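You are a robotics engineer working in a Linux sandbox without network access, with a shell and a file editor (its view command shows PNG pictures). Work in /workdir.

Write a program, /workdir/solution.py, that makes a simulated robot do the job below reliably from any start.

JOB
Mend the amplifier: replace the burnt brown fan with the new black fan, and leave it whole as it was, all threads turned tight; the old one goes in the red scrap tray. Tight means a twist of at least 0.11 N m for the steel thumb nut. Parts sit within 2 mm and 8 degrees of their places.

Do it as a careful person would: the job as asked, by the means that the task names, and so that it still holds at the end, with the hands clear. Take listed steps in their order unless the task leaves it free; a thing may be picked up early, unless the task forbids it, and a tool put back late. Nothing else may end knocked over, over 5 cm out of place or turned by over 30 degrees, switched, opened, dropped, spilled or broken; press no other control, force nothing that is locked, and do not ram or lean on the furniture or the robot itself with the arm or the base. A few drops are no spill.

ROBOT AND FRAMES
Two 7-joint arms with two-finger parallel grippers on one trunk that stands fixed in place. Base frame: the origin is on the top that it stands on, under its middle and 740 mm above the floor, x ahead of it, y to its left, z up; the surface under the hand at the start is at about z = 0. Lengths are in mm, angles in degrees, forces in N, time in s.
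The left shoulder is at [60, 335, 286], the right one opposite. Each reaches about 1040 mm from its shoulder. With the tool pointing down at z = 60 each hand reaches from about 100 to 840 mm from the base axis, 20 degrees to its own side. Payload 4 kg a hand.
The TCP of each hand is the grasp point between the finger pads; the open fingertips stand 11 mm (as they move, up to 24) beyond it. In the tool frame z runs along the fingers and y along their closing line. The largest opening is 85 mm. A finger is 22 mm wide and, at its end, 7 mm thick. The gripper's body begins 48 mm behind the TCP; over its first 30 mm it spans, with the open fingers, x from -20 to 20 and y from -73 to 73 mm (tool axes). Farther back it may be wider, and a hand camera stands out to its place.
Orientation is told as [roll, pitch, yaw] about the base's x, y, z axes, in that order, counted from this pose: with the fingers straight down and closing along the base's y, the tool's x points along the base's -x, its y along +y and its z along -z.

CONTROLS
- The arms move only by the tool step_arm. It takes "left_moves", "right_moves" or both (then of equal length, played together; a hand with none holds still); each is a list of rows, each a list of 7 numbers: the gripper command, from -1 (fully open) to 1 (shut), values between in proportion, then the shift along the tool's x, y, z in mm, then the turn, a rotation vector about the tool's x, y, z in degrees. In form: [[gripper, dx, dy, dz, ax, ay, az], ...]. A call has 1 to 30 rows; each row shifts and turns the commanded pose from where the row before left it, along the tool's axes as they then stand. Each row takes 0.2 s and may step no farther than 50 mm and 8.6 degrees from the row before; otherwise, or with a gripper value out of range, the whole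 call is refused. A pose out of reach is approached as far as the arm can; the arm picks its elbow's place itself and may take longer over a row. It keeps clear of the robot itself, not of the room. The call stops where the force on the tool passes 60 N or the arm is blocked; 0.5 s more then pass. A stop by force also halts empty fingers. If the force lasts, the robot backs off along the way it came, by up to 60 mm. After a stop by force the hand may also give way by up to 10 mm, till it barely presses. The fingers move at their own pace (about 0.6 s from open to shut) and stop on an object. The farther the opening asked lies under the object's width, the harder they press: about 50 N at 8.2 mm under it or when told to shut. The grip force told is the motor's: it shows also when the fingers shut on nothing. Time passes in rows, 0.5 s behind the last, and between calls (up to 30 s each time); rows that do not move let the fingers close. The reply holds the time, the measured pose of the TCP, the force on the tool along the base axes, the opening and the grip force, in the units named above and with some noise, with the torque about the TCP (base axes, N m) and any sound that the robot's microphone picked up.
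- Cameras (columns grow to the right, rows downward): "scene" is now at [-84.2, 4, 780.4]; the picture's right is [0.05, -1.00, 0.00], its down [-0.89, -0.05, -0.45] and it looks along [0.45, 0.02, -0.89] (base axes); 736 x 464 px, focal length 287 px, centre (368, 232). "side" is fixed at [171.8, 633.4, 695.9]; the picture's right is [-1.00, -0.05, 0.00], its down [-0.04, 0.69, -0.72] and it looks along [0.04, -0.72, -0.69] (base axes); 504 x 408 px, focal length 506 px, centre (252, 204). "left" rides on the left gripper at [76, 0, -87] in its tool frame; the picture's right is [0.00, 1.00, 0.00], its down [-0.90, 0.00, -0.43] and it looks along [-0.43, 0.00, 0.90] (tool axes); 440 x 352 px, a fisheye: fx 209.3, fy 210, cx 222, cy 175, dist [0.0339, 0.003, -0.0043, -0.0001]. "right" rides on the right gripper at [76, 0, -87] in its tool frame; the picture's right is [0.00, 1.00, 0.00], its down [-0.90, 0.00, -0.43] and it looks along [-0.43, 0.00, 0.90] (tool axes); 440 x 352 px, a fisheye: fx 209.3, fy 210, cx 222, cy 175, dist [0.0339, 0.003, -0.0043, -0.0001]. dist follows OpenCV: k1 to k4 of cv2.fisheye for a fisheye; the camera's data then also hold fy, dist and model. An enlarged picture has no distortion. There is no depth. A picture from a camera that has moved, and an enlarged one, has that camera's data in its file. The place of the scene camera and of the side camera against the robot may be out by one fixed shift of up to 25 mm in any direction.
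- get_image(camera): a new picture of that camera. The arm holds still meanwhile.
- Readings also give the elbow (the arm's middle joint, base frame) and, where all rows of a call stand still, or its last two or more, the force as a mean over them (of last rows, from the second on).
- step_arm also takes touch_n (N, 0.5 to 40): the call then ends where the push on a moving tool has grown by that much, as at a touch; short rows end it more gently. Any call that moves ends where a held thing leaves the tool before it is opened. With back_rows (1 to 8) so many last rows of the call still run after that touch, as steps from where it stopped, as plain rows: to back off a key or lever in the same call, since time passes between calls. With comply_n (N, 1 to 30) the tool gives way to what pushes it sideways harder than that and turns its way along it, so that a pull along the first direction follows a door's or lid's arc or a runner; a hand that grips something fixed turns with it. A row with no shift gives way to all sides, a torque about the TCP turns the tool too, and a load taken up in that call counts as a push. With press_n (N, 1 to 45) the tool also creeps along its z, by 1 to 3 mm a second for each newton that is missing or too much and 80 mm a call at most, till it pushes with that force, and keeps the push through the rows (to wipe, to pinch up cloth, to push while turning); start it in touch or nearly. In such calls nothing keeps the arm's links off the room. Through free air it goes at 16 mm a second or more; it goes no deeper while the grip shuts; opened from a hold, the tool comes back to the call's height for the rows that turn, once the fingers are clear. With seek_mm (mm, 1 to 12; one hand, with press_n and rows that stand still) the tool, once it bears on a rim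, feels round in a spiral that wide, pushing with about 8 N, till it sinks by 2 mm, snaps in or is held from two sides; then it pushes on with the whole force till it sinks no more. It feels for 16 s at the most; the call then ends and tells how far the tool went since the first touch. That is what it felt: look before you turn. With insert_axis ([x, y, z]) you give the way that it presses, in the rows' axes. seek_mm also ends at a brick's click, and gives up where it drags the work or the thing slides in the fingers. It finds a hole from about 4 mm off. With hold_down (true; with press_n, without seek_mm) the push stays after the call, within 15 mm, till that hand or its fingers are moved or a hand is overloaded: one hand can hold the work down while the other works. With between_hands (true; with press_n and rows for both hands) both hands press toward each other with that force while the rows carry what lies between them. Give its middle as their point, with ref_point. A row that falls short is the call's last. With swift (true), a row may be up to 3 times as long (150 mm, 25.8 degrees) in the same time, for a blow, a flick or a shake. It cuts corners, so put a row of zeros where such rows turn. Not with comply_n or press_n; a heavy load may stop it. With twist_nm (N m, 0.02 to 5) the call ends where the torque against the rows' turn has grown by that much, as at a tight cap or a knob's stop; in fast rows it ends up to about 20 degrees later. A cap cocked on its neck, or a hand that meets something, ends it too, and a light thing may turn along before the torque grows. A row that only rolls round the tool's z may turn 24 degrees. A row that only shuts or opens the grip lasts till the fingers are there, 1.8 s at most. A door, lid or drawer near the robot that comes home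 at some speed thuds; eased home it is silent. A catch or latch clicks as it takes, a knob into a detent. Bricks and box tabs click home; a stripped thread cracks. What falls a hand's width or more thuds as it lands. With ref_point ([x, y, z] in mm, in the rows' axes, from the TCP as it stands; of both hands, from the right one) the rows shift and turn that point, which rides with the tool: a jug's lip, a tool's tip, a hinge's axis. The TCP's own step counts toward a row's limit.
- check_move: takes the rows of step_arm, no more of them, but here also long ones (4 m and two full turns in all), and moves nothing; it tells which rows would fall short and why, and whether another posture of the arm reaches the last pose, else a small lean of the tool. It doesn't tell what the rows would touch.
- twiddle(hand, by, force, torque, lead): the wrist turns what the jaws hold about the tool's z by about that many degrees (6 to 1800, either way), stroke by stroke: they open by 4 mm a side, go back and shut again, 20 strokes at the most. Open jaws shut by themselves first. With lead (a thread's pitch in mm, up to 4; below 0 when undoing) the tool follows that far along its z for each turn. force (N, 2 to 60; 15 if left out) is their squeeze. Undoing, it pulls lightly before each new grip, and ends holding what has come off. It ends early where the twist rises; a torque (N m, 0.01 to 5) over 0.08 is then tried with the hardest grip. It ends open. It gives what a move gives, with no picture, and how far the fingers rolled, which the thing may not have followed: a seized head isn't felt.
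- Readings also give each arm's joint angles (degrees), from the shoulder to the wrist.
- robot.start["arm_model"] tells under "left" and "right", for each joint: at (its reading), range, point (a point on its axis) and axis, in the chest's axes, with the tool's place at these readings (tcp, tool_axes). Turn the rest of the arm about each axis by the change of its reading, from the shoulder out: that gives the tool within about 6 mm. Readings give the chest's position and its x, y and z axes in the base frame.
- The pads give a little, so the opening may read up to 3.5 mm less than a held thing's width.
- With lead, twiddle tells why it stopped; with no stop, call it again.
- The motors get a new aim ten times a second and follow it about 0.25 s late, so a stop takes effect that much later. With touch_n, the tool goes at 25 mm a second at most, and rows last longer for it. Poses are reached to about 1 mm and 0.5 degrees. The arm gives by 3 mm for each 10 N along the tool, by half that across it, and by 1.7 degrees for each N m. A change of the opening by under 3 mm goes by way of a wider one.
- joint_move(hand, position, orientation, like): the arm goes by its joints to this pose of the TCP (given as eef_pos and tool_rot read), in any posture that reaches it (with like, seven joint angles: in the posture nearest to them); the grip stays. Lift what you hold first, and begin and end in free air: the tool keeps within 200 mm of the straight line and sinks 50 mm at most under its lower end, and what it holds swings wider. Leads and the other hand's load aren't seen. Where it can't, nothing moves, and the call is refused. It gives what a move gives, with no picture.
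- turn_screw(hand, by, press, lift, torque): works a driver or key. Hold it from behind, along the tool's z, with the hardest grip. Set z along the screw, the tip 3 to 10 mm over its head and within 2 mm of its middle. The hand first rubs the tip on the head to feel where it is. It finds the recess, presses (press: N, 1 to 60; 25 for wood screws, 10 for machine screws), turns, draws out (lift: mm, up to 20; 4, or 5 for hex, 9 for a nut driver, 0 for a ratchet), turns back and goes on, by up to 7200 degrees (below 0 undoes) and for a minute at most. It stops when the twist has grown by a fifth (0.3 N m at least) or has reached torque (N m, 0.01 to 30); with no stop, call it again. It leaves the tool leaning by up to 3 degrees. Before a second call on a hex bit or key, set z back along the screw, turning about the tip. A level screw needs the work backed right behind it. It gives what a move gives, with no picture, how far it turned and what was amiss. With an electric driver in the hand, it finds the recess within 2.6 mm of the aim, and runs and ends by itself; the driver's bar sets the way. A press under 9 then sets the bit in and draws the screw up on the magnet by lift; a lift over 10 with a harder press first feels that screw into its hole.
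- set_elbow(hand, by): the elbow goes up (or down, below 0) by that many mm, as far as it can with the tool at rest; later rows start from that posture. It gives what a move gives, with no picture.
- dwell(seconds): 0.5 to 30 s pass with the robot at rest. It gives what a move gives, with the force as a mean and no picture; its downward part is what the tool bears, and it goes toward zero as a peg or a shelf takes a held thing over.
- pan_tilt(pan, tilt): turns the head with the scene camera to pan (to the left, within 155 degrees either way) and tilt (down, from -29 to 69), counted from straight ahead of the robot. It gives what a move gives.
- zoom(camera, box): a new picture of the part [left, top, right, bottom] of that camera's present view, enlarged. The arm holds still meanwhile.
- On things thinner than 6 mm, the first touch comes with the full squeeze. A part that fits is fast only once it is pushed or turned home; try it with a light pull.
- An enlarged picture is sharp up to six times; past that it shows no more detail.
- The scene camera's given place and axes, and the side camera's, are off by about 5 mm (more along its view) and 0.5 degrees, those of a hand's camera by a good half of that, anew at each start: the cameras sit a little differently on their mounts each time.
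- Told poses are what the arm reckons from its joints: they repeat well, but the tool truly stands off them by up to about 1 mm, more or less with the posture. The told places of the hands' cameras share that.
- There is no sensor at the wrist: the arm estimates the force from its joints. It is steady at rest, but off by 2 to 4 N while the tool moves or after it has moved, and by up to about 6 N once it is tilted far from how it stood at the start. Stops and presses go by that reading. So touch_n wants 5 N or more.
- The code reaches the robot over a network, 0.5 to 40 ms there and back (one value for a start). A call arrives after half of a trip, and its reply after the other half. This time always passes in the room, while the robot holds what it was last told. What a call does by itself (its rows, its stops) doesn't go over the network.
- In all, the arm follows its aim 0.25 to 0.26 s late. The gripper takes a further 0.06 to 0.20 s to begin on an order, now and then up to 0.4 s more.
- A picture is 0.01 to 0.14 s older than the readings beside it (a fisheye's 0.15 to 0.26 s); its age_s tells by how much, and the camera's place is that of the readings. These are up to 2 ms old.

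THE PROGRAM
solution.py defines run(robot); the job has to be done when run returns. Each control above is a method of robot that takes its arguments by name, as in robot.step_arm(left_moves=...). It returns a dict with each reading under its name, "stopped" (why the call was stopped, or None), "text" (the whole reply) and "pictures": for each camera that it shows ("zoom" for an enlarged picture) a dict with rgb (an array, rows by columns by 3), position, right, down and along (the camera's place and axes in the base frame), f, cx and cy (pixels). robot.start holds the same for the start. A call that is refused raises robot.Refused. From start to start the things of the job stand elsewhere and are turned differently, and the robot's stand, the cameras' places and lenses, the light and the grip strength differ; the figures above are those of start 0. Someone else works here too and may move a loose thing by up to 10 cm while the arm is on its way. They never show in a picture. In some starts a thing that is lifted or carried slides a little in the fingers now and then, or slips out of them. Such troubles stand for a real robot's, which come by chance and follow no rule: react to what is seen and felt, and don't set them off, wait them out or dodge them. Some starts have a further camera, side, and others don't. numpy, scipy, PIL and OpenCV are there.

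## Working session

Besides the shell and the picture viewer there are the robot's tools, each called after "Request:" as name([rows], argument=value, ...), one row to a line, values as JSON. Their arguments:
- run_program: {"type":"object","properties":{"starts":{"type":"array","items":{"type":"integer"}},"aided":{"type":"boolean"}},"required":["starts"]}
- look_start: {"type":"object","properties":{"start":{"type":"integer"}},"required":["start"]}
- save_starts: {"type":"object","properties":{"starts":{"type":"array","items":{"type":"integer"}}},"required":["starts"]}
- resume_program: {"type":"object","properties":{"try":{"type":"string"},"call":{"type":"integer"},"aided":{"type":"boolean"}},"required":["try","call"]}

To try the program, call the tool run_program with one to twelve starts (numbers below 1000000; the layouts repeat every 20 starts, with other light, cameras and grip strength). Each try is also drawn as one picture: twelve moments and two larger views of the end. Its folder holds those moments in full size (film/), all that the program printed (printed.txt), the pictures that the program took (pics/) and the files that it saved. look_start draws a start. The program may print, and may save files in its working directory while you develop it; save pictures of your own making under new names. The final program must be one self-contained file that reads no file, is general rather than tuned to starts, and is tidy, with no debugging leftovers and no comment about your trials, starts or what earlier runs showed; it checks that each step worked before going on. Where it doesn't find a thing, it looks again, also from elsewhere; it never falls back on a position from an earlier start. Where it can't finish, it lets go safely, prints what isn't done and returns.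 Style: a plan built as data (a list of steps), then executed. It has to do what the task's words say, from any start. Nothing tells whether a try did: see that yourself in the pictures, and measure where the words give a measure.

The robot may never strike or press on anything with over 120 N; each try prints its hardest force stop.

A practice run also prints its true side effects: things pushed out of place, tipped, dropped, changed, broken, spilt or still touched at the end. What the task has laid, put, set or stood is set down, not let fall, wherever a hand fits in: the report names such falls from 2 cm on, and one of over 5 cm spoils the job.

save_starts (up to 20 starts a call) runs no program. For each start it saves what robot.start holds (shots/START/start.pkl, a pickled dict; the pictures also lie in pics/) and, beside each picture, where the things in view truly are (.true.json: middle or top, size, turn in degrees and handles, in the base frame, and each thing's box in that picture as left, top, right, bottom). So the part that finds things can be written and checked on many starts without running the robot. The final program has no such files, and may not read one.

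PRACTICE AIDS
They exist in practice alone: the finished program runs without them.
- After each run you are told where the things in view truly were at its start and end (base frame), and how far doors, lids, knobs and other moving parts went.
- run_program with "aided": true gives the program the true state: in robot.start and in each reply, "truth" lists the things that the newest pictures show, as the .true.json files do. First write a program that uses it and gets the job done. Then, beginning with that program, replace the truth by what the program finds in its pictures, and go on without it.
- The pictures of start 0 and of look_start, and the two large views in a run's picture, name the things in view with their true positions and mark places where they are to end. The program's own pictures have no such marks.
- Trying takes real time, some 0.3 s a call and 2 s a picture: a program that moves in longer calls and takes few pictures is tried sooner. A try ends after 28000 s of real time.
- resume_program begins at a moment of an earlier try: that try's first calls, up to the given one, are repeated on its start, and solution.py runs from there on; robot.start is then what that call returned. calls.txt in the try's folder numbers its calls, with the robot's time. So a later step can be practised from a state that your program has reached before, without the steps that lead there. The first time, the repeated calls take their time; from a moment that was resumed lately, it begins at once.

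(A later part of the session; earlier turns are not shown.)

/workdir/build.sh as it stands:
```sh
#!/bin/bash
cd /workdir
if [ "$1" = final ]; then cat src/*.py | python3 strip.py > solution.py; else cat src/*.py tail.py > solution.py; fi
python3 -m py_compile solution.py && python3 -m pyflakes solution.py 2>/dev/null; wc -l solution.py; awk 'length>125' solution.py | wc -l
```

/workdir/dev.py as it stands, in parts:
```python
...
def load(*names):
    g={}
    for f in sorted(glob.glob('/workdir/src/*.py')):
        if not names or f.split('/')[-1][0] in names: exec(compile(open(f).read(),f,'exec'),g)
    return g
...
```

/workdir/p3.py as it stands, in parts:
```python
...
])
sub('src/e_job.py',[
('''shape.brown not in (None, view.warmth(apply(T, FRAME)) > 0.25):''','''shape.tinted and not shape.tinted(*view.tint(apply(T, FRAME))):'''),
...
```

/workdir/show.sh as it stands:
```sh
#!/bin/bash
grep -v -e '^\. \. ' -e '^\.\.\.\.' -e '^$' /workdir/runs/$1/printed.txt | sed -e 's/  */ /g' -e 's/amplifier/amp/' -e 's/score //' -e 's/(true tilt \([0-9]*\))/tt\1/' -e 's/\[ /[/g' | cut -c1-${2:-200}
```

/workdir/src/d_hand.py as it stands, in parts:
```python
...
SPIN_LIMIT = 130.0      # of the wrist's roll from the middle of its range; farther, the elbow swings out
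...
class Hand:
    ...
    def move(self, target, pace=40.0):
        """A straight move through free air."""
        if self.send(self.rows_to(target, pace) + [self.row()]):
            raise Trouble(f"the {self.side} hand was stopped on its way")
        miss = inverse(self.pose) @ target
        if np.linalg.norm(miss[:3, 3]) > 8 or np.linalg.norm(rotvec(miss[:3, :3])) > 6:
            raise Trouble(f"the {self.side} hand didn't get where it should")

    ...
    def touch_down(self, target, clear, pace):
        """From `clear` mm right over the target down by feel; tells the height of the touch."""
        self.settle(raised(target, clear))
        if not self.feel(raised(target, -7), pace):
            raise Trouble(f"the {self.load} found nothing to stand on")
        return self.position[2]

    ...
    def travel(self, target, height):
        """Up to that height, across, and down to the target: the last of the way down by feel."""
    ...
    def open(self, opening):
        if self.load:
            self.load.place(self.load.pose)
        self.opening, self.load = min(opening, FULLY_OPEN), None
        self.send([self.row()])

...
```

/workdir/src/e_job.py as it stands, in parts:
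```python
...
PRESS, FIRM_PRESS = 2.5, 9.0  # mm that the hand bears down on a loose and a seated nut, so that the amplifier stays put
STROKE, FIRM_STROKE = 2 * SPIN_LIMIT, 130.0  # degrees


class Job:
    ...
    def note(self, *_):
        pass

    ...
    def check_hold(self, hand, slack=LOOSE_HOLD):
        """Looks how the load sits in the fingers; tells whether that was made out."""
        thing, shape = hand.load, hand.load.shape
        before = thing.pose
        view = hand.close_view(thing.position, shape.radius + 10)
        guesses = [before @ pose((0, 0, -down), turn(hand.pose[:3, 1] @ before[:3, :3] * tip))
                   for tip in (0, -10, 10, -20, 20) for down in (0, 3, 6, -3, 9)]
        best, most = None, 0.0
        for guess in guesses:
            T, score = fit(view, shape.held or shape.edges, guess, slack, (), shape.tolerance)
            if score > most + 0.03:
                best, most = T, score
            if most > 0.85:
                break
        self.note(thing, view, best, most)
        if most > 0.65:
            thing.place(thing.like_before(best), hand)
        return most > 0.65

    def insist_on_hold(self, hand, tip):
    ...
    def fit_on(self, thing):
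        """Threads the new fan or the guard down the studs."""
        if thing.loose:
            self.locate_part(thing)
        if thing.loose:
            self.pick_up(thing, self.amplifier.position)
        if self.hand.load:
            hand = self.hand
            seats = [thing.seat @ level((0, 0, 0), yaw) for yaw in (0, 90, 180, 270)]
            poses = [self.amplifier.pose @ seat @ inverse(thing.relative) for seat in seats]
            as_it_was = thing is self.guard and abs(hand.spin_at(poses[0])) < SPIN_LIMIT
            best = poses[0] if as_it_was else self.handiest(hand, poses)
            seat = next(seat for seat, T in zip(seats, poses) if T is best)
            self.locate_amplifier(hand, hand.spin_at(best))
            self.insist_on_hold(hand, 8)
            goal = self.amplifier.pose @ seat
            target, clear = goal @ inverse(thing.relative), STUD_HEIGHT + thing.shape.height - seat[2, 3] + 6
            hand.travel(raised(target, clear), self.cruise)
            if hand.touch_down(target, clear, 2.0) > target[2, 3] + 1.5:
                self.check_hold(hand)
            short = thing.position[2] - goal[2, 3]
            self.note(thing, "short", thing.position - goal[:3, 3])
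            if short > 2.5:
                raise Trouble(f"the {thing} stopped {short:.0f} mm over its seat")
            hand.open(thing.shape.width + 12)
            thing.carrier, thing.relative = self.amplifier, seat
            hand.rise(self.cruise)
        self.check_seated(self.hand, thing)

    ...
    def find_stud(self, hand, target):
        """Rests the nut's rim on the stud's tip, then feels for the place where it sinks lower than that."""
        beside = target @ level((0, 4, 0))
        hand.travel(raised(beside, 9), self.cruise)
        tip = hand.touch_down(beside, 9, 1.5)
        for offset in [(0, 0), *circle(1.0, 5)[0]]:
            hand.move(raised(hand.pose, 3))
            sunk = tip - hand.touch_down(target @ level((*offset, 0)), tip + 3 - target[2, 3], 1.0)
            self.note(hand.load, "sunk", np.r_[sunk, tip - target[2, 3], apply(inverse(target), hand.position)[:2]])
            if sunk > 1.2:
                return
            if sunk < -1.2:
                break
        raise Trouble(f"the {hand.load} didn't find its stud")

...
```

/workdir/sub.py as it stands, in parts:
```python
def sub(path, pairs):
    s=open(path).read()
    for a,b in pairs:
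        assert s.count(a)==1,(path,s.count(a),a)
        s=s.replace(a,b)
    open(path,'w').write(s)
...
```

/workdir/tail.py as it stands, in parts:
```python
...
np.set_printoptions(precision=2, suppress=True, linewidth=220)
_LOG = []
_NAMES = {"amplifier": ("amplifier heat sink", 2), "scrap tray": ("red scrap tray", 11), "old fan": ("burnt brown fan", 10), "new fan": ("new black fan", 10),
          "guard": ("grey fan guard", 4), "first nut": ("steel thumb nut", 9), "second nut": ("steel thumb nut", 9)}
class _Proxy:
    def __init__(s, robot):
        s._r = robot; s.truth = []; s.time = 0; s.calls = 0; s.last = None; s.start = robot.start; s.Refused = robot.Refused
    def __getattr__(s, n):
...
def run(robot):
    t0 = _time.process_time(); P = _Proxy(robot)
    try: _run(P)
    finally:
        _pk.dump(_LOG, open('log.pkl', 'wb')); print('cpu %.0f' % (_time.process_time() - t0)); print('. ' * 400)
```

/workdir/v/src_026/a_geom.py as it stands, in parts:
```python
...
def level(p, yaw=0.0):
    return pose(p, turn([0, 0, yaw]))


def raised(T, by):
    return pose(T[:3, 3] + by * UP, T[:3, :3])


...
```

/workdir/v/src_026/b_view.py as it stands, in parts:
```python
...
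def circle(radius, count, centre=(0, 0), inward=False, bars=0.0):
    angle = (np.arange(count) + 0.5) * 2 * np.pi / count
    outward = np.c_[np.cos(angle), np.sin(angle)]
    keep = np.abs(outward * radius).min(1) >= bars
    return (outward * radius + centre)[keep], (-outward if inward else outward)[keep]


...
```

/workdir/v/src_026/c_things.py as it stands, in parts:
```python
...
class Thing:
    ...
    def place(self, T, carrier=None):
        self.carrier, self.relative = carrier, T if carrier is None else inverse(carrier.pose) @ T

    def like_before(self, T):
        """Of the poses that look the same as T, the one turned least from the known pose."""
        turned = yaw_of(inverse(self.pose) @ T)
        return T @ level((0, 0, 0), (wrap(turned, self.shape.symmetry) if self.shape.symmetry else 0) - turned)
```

```bash
cd /workdir; python3 - <<'E'
import glob,pickle,numpy as np,collections
S=collections.defaultdict(list)
for d in sorted(glob.glob('runs/02[168]_*')):
    try: L=pickle.load(open(d+'/log.pkl','rb'))
    except Exception as e: continue
    for l in L:
        if l['name']=='wide': continue
        S[l['name'].replace('first ','').replace('second ',''), l['held'] is not None].append((round(l['score'],2), d[5:], l['call']))
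for k,v in S.items():
    v=[x for x in v if '026_start51' not in x[1]]
    v.sort(); print(k,len(v),'med %.2f'%np.median([x[0] for x in v]),' '.join('%.2f:%s#%d'%(a,b.replace('_start','s'),c) for a,b,c in v[:9]))
E
./show.sh 028_start67 200 | sed -n '/== fit the new/,/== put the guard/p'; ./show.sh 028_start64 200 | sed -n '/== fit the new/,/== put the guard/p'
```

```text
('amplifier', False) 749 med 1.00 0.71:021s23#135 0.75:021s35#136 0.79:028s61#181 0.80:026s1#176 0.80:026s23#174 0.80:026s53#175 0.81:021s21#216 0.81:021s24#212 0.81:021s26#135
('guard', False) 321 med 0.99 0.11:026s1#250 0.12:026s1#256 0.27:021s30#69 0.31:021s30#53 0.41:021s30#15 0.41:021s30#42 0.41:021s30#80 0.42:021s30#26 0.90:028s62#242
('nut', True) 137 med 0.93 0.70:021s22#102 0.70:021s22#110 0.72:021s22#118 0.78:021s35#93 0.79:021s29#94 0.80:021s22#94 0.81:021s24#95 0.82:021s23#94 0.82:021s27#296
('nut', False) 133 med 0.97 0.78:021s27#278 0.85:028s62#84 0.85:028s65#346 0.85:028s68#148 0.88:026s22#82 0.88:028s71#348 0.90:021s25#105 0.90:021s26#63 0.90:021s35#64
('guard', True) 66 med 0.90 0.80:021s23#218 0.80:026s23#247 0.82:028s67#258 0.83:028s68#250 0.85:021s27#205 0.85:026s57#246 0.86:026s1#275 0.86:026s22#243 0.87:021s24#204
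('scrap tray', False) 104 med 1.00 0.95:026s22#186 0.98:021s21#149 0.98:021s22#175 0.98:026s23#187 0.98:026s25#193 0.98:028s68#193 0.99:021s23#161 0.99:021s35#161 0.99:021s38#148
('old fan', True) 34 med 0.94 0.89:028s67#190 0.90:021s37#153 0.91:021s25#156 0.91:026s10#188 0.91:026s30#189 0.91:028s64#194 0.92:021s22#176 0.92:026s1#189 0.92:026s22#187
('old fan', False) 66 med 0.95 0.90:028s71#443 0.91:021s23#174 0.91:028s68#439 0.92:021s37#345 0.92:026s22#413 0.92:026s30#420 0.92:028s65#207 0.92:028s65#437 0.92:028s68#207
('new fan', False) 105 med 0.94 0.09:028s64#221 0.14:028s64#215 0.84:026s1#204 0.89:028s69#232 0.90:021s24#187 0.90:021s37#192 0.90:028s64#227 0.90:028s68#234 0.91:021s21#165
('new fan', True) 41 med 0.77 0.69:026s48#229 0.72:026s57#217 0.73:026s23#218 0.73:028s65#224 0.74:021s23#193 0.74:021s25#196 0.74:021s35#192 0.74:026s53#219 0.75:021s25#185
== fit the new fan #202 331s
 #205 333s new fan 0.98 at [397.17 193.89 27.58] yaw 3.4 tilt 0.3
 #210 338s new fan 0.95 at [397.61 193.19 26.12] yaw 3.4 tilt 0.4
 #218 348s amp 0.96 at [329.29 -27.01 44.25] yaw 4.3 tilt 0.4
 #219 348s new fan HELD 0.78 at [332.52 -78.37 119.06] yaw -1.6 tilt 0.9 inhand [1.22 0.32 -9.85] [0.61 -0.23]
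 #224 354s new fan HELD 0.82 at [328.94 -28.27 98.53] yaw 4.2 tilt 0.3 inhand [1.62 0.3 -9.56] [0.57 -0.48]
 #224 354s new fan short [-0.35 -1.26 33.53]
Trying to fit the new fan: the new fan stopped 34 mm over its seat.
 #225 356s set_elbow: right hand out of reach, approached as far as the arm can: row 1
== fit the new fan #226 357s
 #230 358s amp 0.96 at [329.99 -27.47 45.23] yaw 4.2 tilt 0.3
 #231 358s new fan HELD 0.79 at [332.7 -79.02 120.23] yaw -0.9 tilt 1.1 inhand [1.55 0.16 -9.68] [0.96 -0.39]
 #235 368s new fan short [0.61 -0.03 -1.29]
 #240 371s amp 0.99 at [329.94 -27.82 45.21] yaw 4.3 tilt 0.3
 #241 371s new fan 0.93 at [330.28 -27.46 64.45] yaw 3.9 tilt 0.4
== put the guard back #241 371s
== fit the new fan #207 336s
 #210 340s new fan 0.93 at [235.83 183.05 26.68] yaw -44.4 tilt 11.3
 #215 344s new fan 0.14 at [228.52 178.12 21.54] yaw -40.0 tilt 1.7
Trying to fit the new fan: the new fan is no longer where it was.
 #217 350s set_elbow: right hand out of reach, approached as far as the arm can: row 1
== fit the new fan #218 353s
 #221 354s new fan 0.09 at [248.35 174.15 17.94] yaw -58.7 tilt 42.5
 #227 361s new fan 0.90 at [174.54 215.6 19.64] yaw -67.2 tilt 0.3
 #232 366s new fan 0.96 at [176.09 215.59 19.68] yaw -67.2 tilt 0.2
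 #242 378s amp 0.97 at [327.45 21.52 45.04] yaw 0.7 tilt 0.6
 #243 378s new fan HELD 0.76 at [328.11 -30.58 121.79] yaw -93.9 tilt 0.5 inhand [0.85 0.05 -8.41] [0.33 -0.14]
 #249 389s new fan short [-0.33 -0.27 -1.21]
 #254 392s amp 0.99 at [328.17 21.17 46.1 ] yaw 0.6 tilt 0.4
 #255 392s new fan 0.93 at [327.1 21.66 64.62] yaw -89.2 tilt 0.3
== put the guard back #255 392s
```

```bash
cd /workdir; grep -o "depth=[0-9.]*" v/src_016/c_things.py | tr '\n' ' '; echo; ./show.sh 016_start10 170 | grep -B3 -A1 "slipped"; echo; grep -H "HELD" runs/02[168]_*/printed.txt runs/019_*/printed.txt | python3 -c "
import sys,re,collections
D=collections.defaultdict(list)
for l in sys.stdin:
    m=re.match(r'runs/(\d+)_start(\d+).*?s (.*) HELD score ([\d.]+).*inhand \[\s*(\S+)\s+(\S+)\s+([-\d.]+)',l)
    if m: D[m[3].split()[-1] if 'nut' in m[3] else m[3]].append((float(m[7]),m[1]+'s'+m[2]))
for k,v in D.items():
    v.sort(); print(k,len(v),'med',v[len(v)//2][0],v[:14])
"
```

```text
depth=13 depth=12 depth=6 depth=14.5 
 settle 1: [0.39 0.65 -0.5 ] [-0.1 0. 0.02] -> [-0.19 -0.36 0.3 ] [-0. 0.1 -0.08] j [89.8, 61.4, 95.8, 118.6, -62.1, 81.3, -63.3]
 #48 125s amp 1.00 at [328.47 -82.54 44.88] yaw -0.5 tilt 0.3 ERR [-0.52 -0.54 -0.12] yaw -0.5 tt0
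 #50 127s first nut HELD 0.95 at [347.98 -101.27 119.69] yaw -11.3 tilt 0.6 inhand [-0.97 -1.1 -10.61] [-0.11 0.26] ERR [0.89 -1.27 -1.31] yaw -5.3 tt0
Trying to undo the first nut: the first nut slipped out of the fingers.
== undo the first nut #56 136s
--
 #155 310s new fan 0.92 at [389.91 207.17 29.85] yaw -44.5 tilt 4.3 ERR [-0.1 -0.07 -0.12] yaw -0.5 tt5
 settle 0: [0.22 -0.34 -0.04] [0.16 -0.03 -0.03] -> [0.22 -0.34 -0.04] [0.16 -0.03 -0.03] j [61.9, 54.3, 10.3, 68.3, -13.5, 54.6, -3.2]
 #160 318s step_arm: heard: thud | stopped in row 9 (right hand): the held thing left the tool; the commanded pose is now the measured one
Trying to fit the new fan: the new fan slipped out of the fingers.
== fit the new fan #160 318s

nut 153 med -9.58 [(-13.26, '028s63'), (-12.59, '021s27'), (-12.12, '028s61'), (-11.95, '028s69'), (-11.83, '021s22'), (-11.26, '021s23'), (-11.23, '026s1'), (-11.12, '021s21'), (-11.09, '021s37'), (-11.08, '026s23'), (-11.01, '026s22'), (-10.97, '028s62'), (-10.94, '026s46'), (-10.92, '021s38')]
guard 74 med -14.29 [(-16.37, '026s48'), (-16.0, '026s1'), (-15.81, '021s38'), (-15.78, '021s21'), (-15.78, '021s26'), (-15.72, '019s0'), (-15.52, '019s14'), (-15.39, '028s71'), (-15.37, '021s29'), (-15.3, '028s60'), (-15.23, '021s29'), (-15.17, '021s22'), (-15.15, '021s38'), (-15.12, '019s10')]
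old fan 38 med -9.86 [(-18.07, '026s22'), (-11.8, '021s22'), (-11.67, '028s71'), (-11.58, '019s14'), (-10.94, '028s60'), (-10.53, '028s68'), (-10.5, '026s1'), (-10.45, '026s35'), (-10.43, '026s48'), (-10.3, '026s23'), (-10.29, '028s62'), (-10.25, '026s53'), (-10.1, '028s67'), (-10.09, '026s51')]
new fan 46 med -8.99 [(-14.49, '026s25'), (-14.07, '019s10'), (-13.47, '026s30'), (-11.91, '021s35'), (-9.98, '019s10'), (-9.96, '028s63'), (-9.85, '028s67'), (-9.84, '028s68'), (-9.78, '028s60'), (-9.77, '026s46'), (-9.76, '028s71'), (-9.68, '028s67'), (-9.65, '021s24'), (-9.56, '028s67')]
```

```bash
cd /workdir; cat > /tmp/p.py <<'E'
from sub import sub
sub('src/e_job.py', [('''            hand.travel(raised(target, clear), self.cruise)
            if hand.touch_down(target, clear, 2.0) > target[2, 3] + 1.5:
                self.check_hold(hand)
''', '''            hand.travel(raised(target, clear), self.cruise)
            for offset in NUDGES:
                over = hand.touch_down(target @ level((*offset, 0)), clear, 2.0) - target[2, 3]
                self.note(thing, "over", over)
                if over < clear - 12:
                    break
                hand.move(raised(hand.pose, clear - over))
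            if over > 1.5:
                self.check_hold(hand)
'''), ('''        for offset in [(0, 0), *circle(1.0, 5)[0]]:
''', '''        for offset in NUDGES:
'''), ('''STROKE, FIRM_STROKE = 2 * SPIN_LIMIT, 130.0  # degrees
''', '''STROKE, FIRM_STROKE = 2 * SPIN_LIMIT, 130.0  # degrees
NUDGES = [(0, 0), *circle(1.0, 5)[0]]  # mm beside the aim at which a hole is tried on its stud
'''), ('''        if most > 0.65:
            thing.place(thing.like_before(best), hand)
        return most > 0.65
''', '''        if most < shape.agree - 0.05:
            return False
        thing.place(thing.like_before(best), hand)
        return True
''')])
sub('tail.py', [('''_LOG = []
''', '''_LOG = []
_TRACE = open('trace.txt', 'w'); _print = print
def print(*a):
    _print(*a, file=_TRACE, flush=True)
    if str(a[0]).startswith(('Trying', 'Not done', 'The amp', 'Getting')) or globals().get('_ECHO'): _print(*a)
'''), ("""; print('. ' * 400)""", "")])
E
PYTHONPATH=. python3 /tmp/p.py; cat > show.sh <<'E'
#!/bin/bash
f=/workdir/runs/$1/trace.txt; [ -f $f ] || f=/workdir/runs/$1/printed.txt
grep -v -e '^\. \. ' -e '^\.\.\.\.' -e '^$' $f | sed -e 's/  */ /g' -e 's/amplifier/amp/' -e 's/score //' -e 's/(true tilt \([0-9]*\))/tt\1/' -e 's/\[ /[/g' | cut -c1-${2:-200}
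E
./build.sh; sed -n '/def fit_on/,/def check_seated/p' src/e_job.py
```

```text
1499 solution.py
9
    def fit_on(self, thing):
        """Threads the new fan or the guard down the studs."""
        if thing.loose:
            self.locate_part(thing)
        if thing.loose:
            self.pick_up(thing, self.amplifier.position)
        if self.hand.load:
            hand = self.hand
            seats = [thing.seat @ level((0, 0, 0), yaw) for yaw in (0, 90, 180, 270)]
            poses = [self.amplifier.pose @ seat @ inverse(thing.relative) for seat in seats]
            as_it_was = thing is self.guard and abs(hand.spin_at(poses[0])) < SPIN_LIMIT
            best = poses[0] if as_it_was else self.handiest(hand, poses)
            seat = next(seat for seat, T in zip(seats, poses) if T is best)
            self.locate_amplifier(hand, hand.spin_at(best))
            self.insist_on_hold(hand, 8)
            goal = self.amplifier.pose @ seat
            target, clear = goal @ inverse(thing.relative), STUD_HEIGHT + thing.shape.height - seat[2, 3] + 6
            hand.travel(raised(target, clear), self.cruise)
            for offset in NUDGES:
                over = hand.touch_down(target @ level((*offset, 0)), clear, 2.0) - target[2, 3]
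                self.note(thing, "over", over)
                if over < clear - 12:
                    break
                hand.move(raised(hand.pose, clear - over))
            if over > 1.5:
                self.check_hold(hand)
            short = thing.position[2] - goal[2, 3]
            self.note(thing, "short", thing.position - goal[:3, 3])
            if short > 2.5:
                raise Trouble(f"the {thing} stopped {short:.0f} mm over its seat")
            hand.open(thing.shape.width + 12)
            thing.carrier, thing.relative = self.amplifier, seat
            hand.rise(self.cruise)
        self.check_seated(self.hand, thing)

    def check_seated(self, hand, thing):
```

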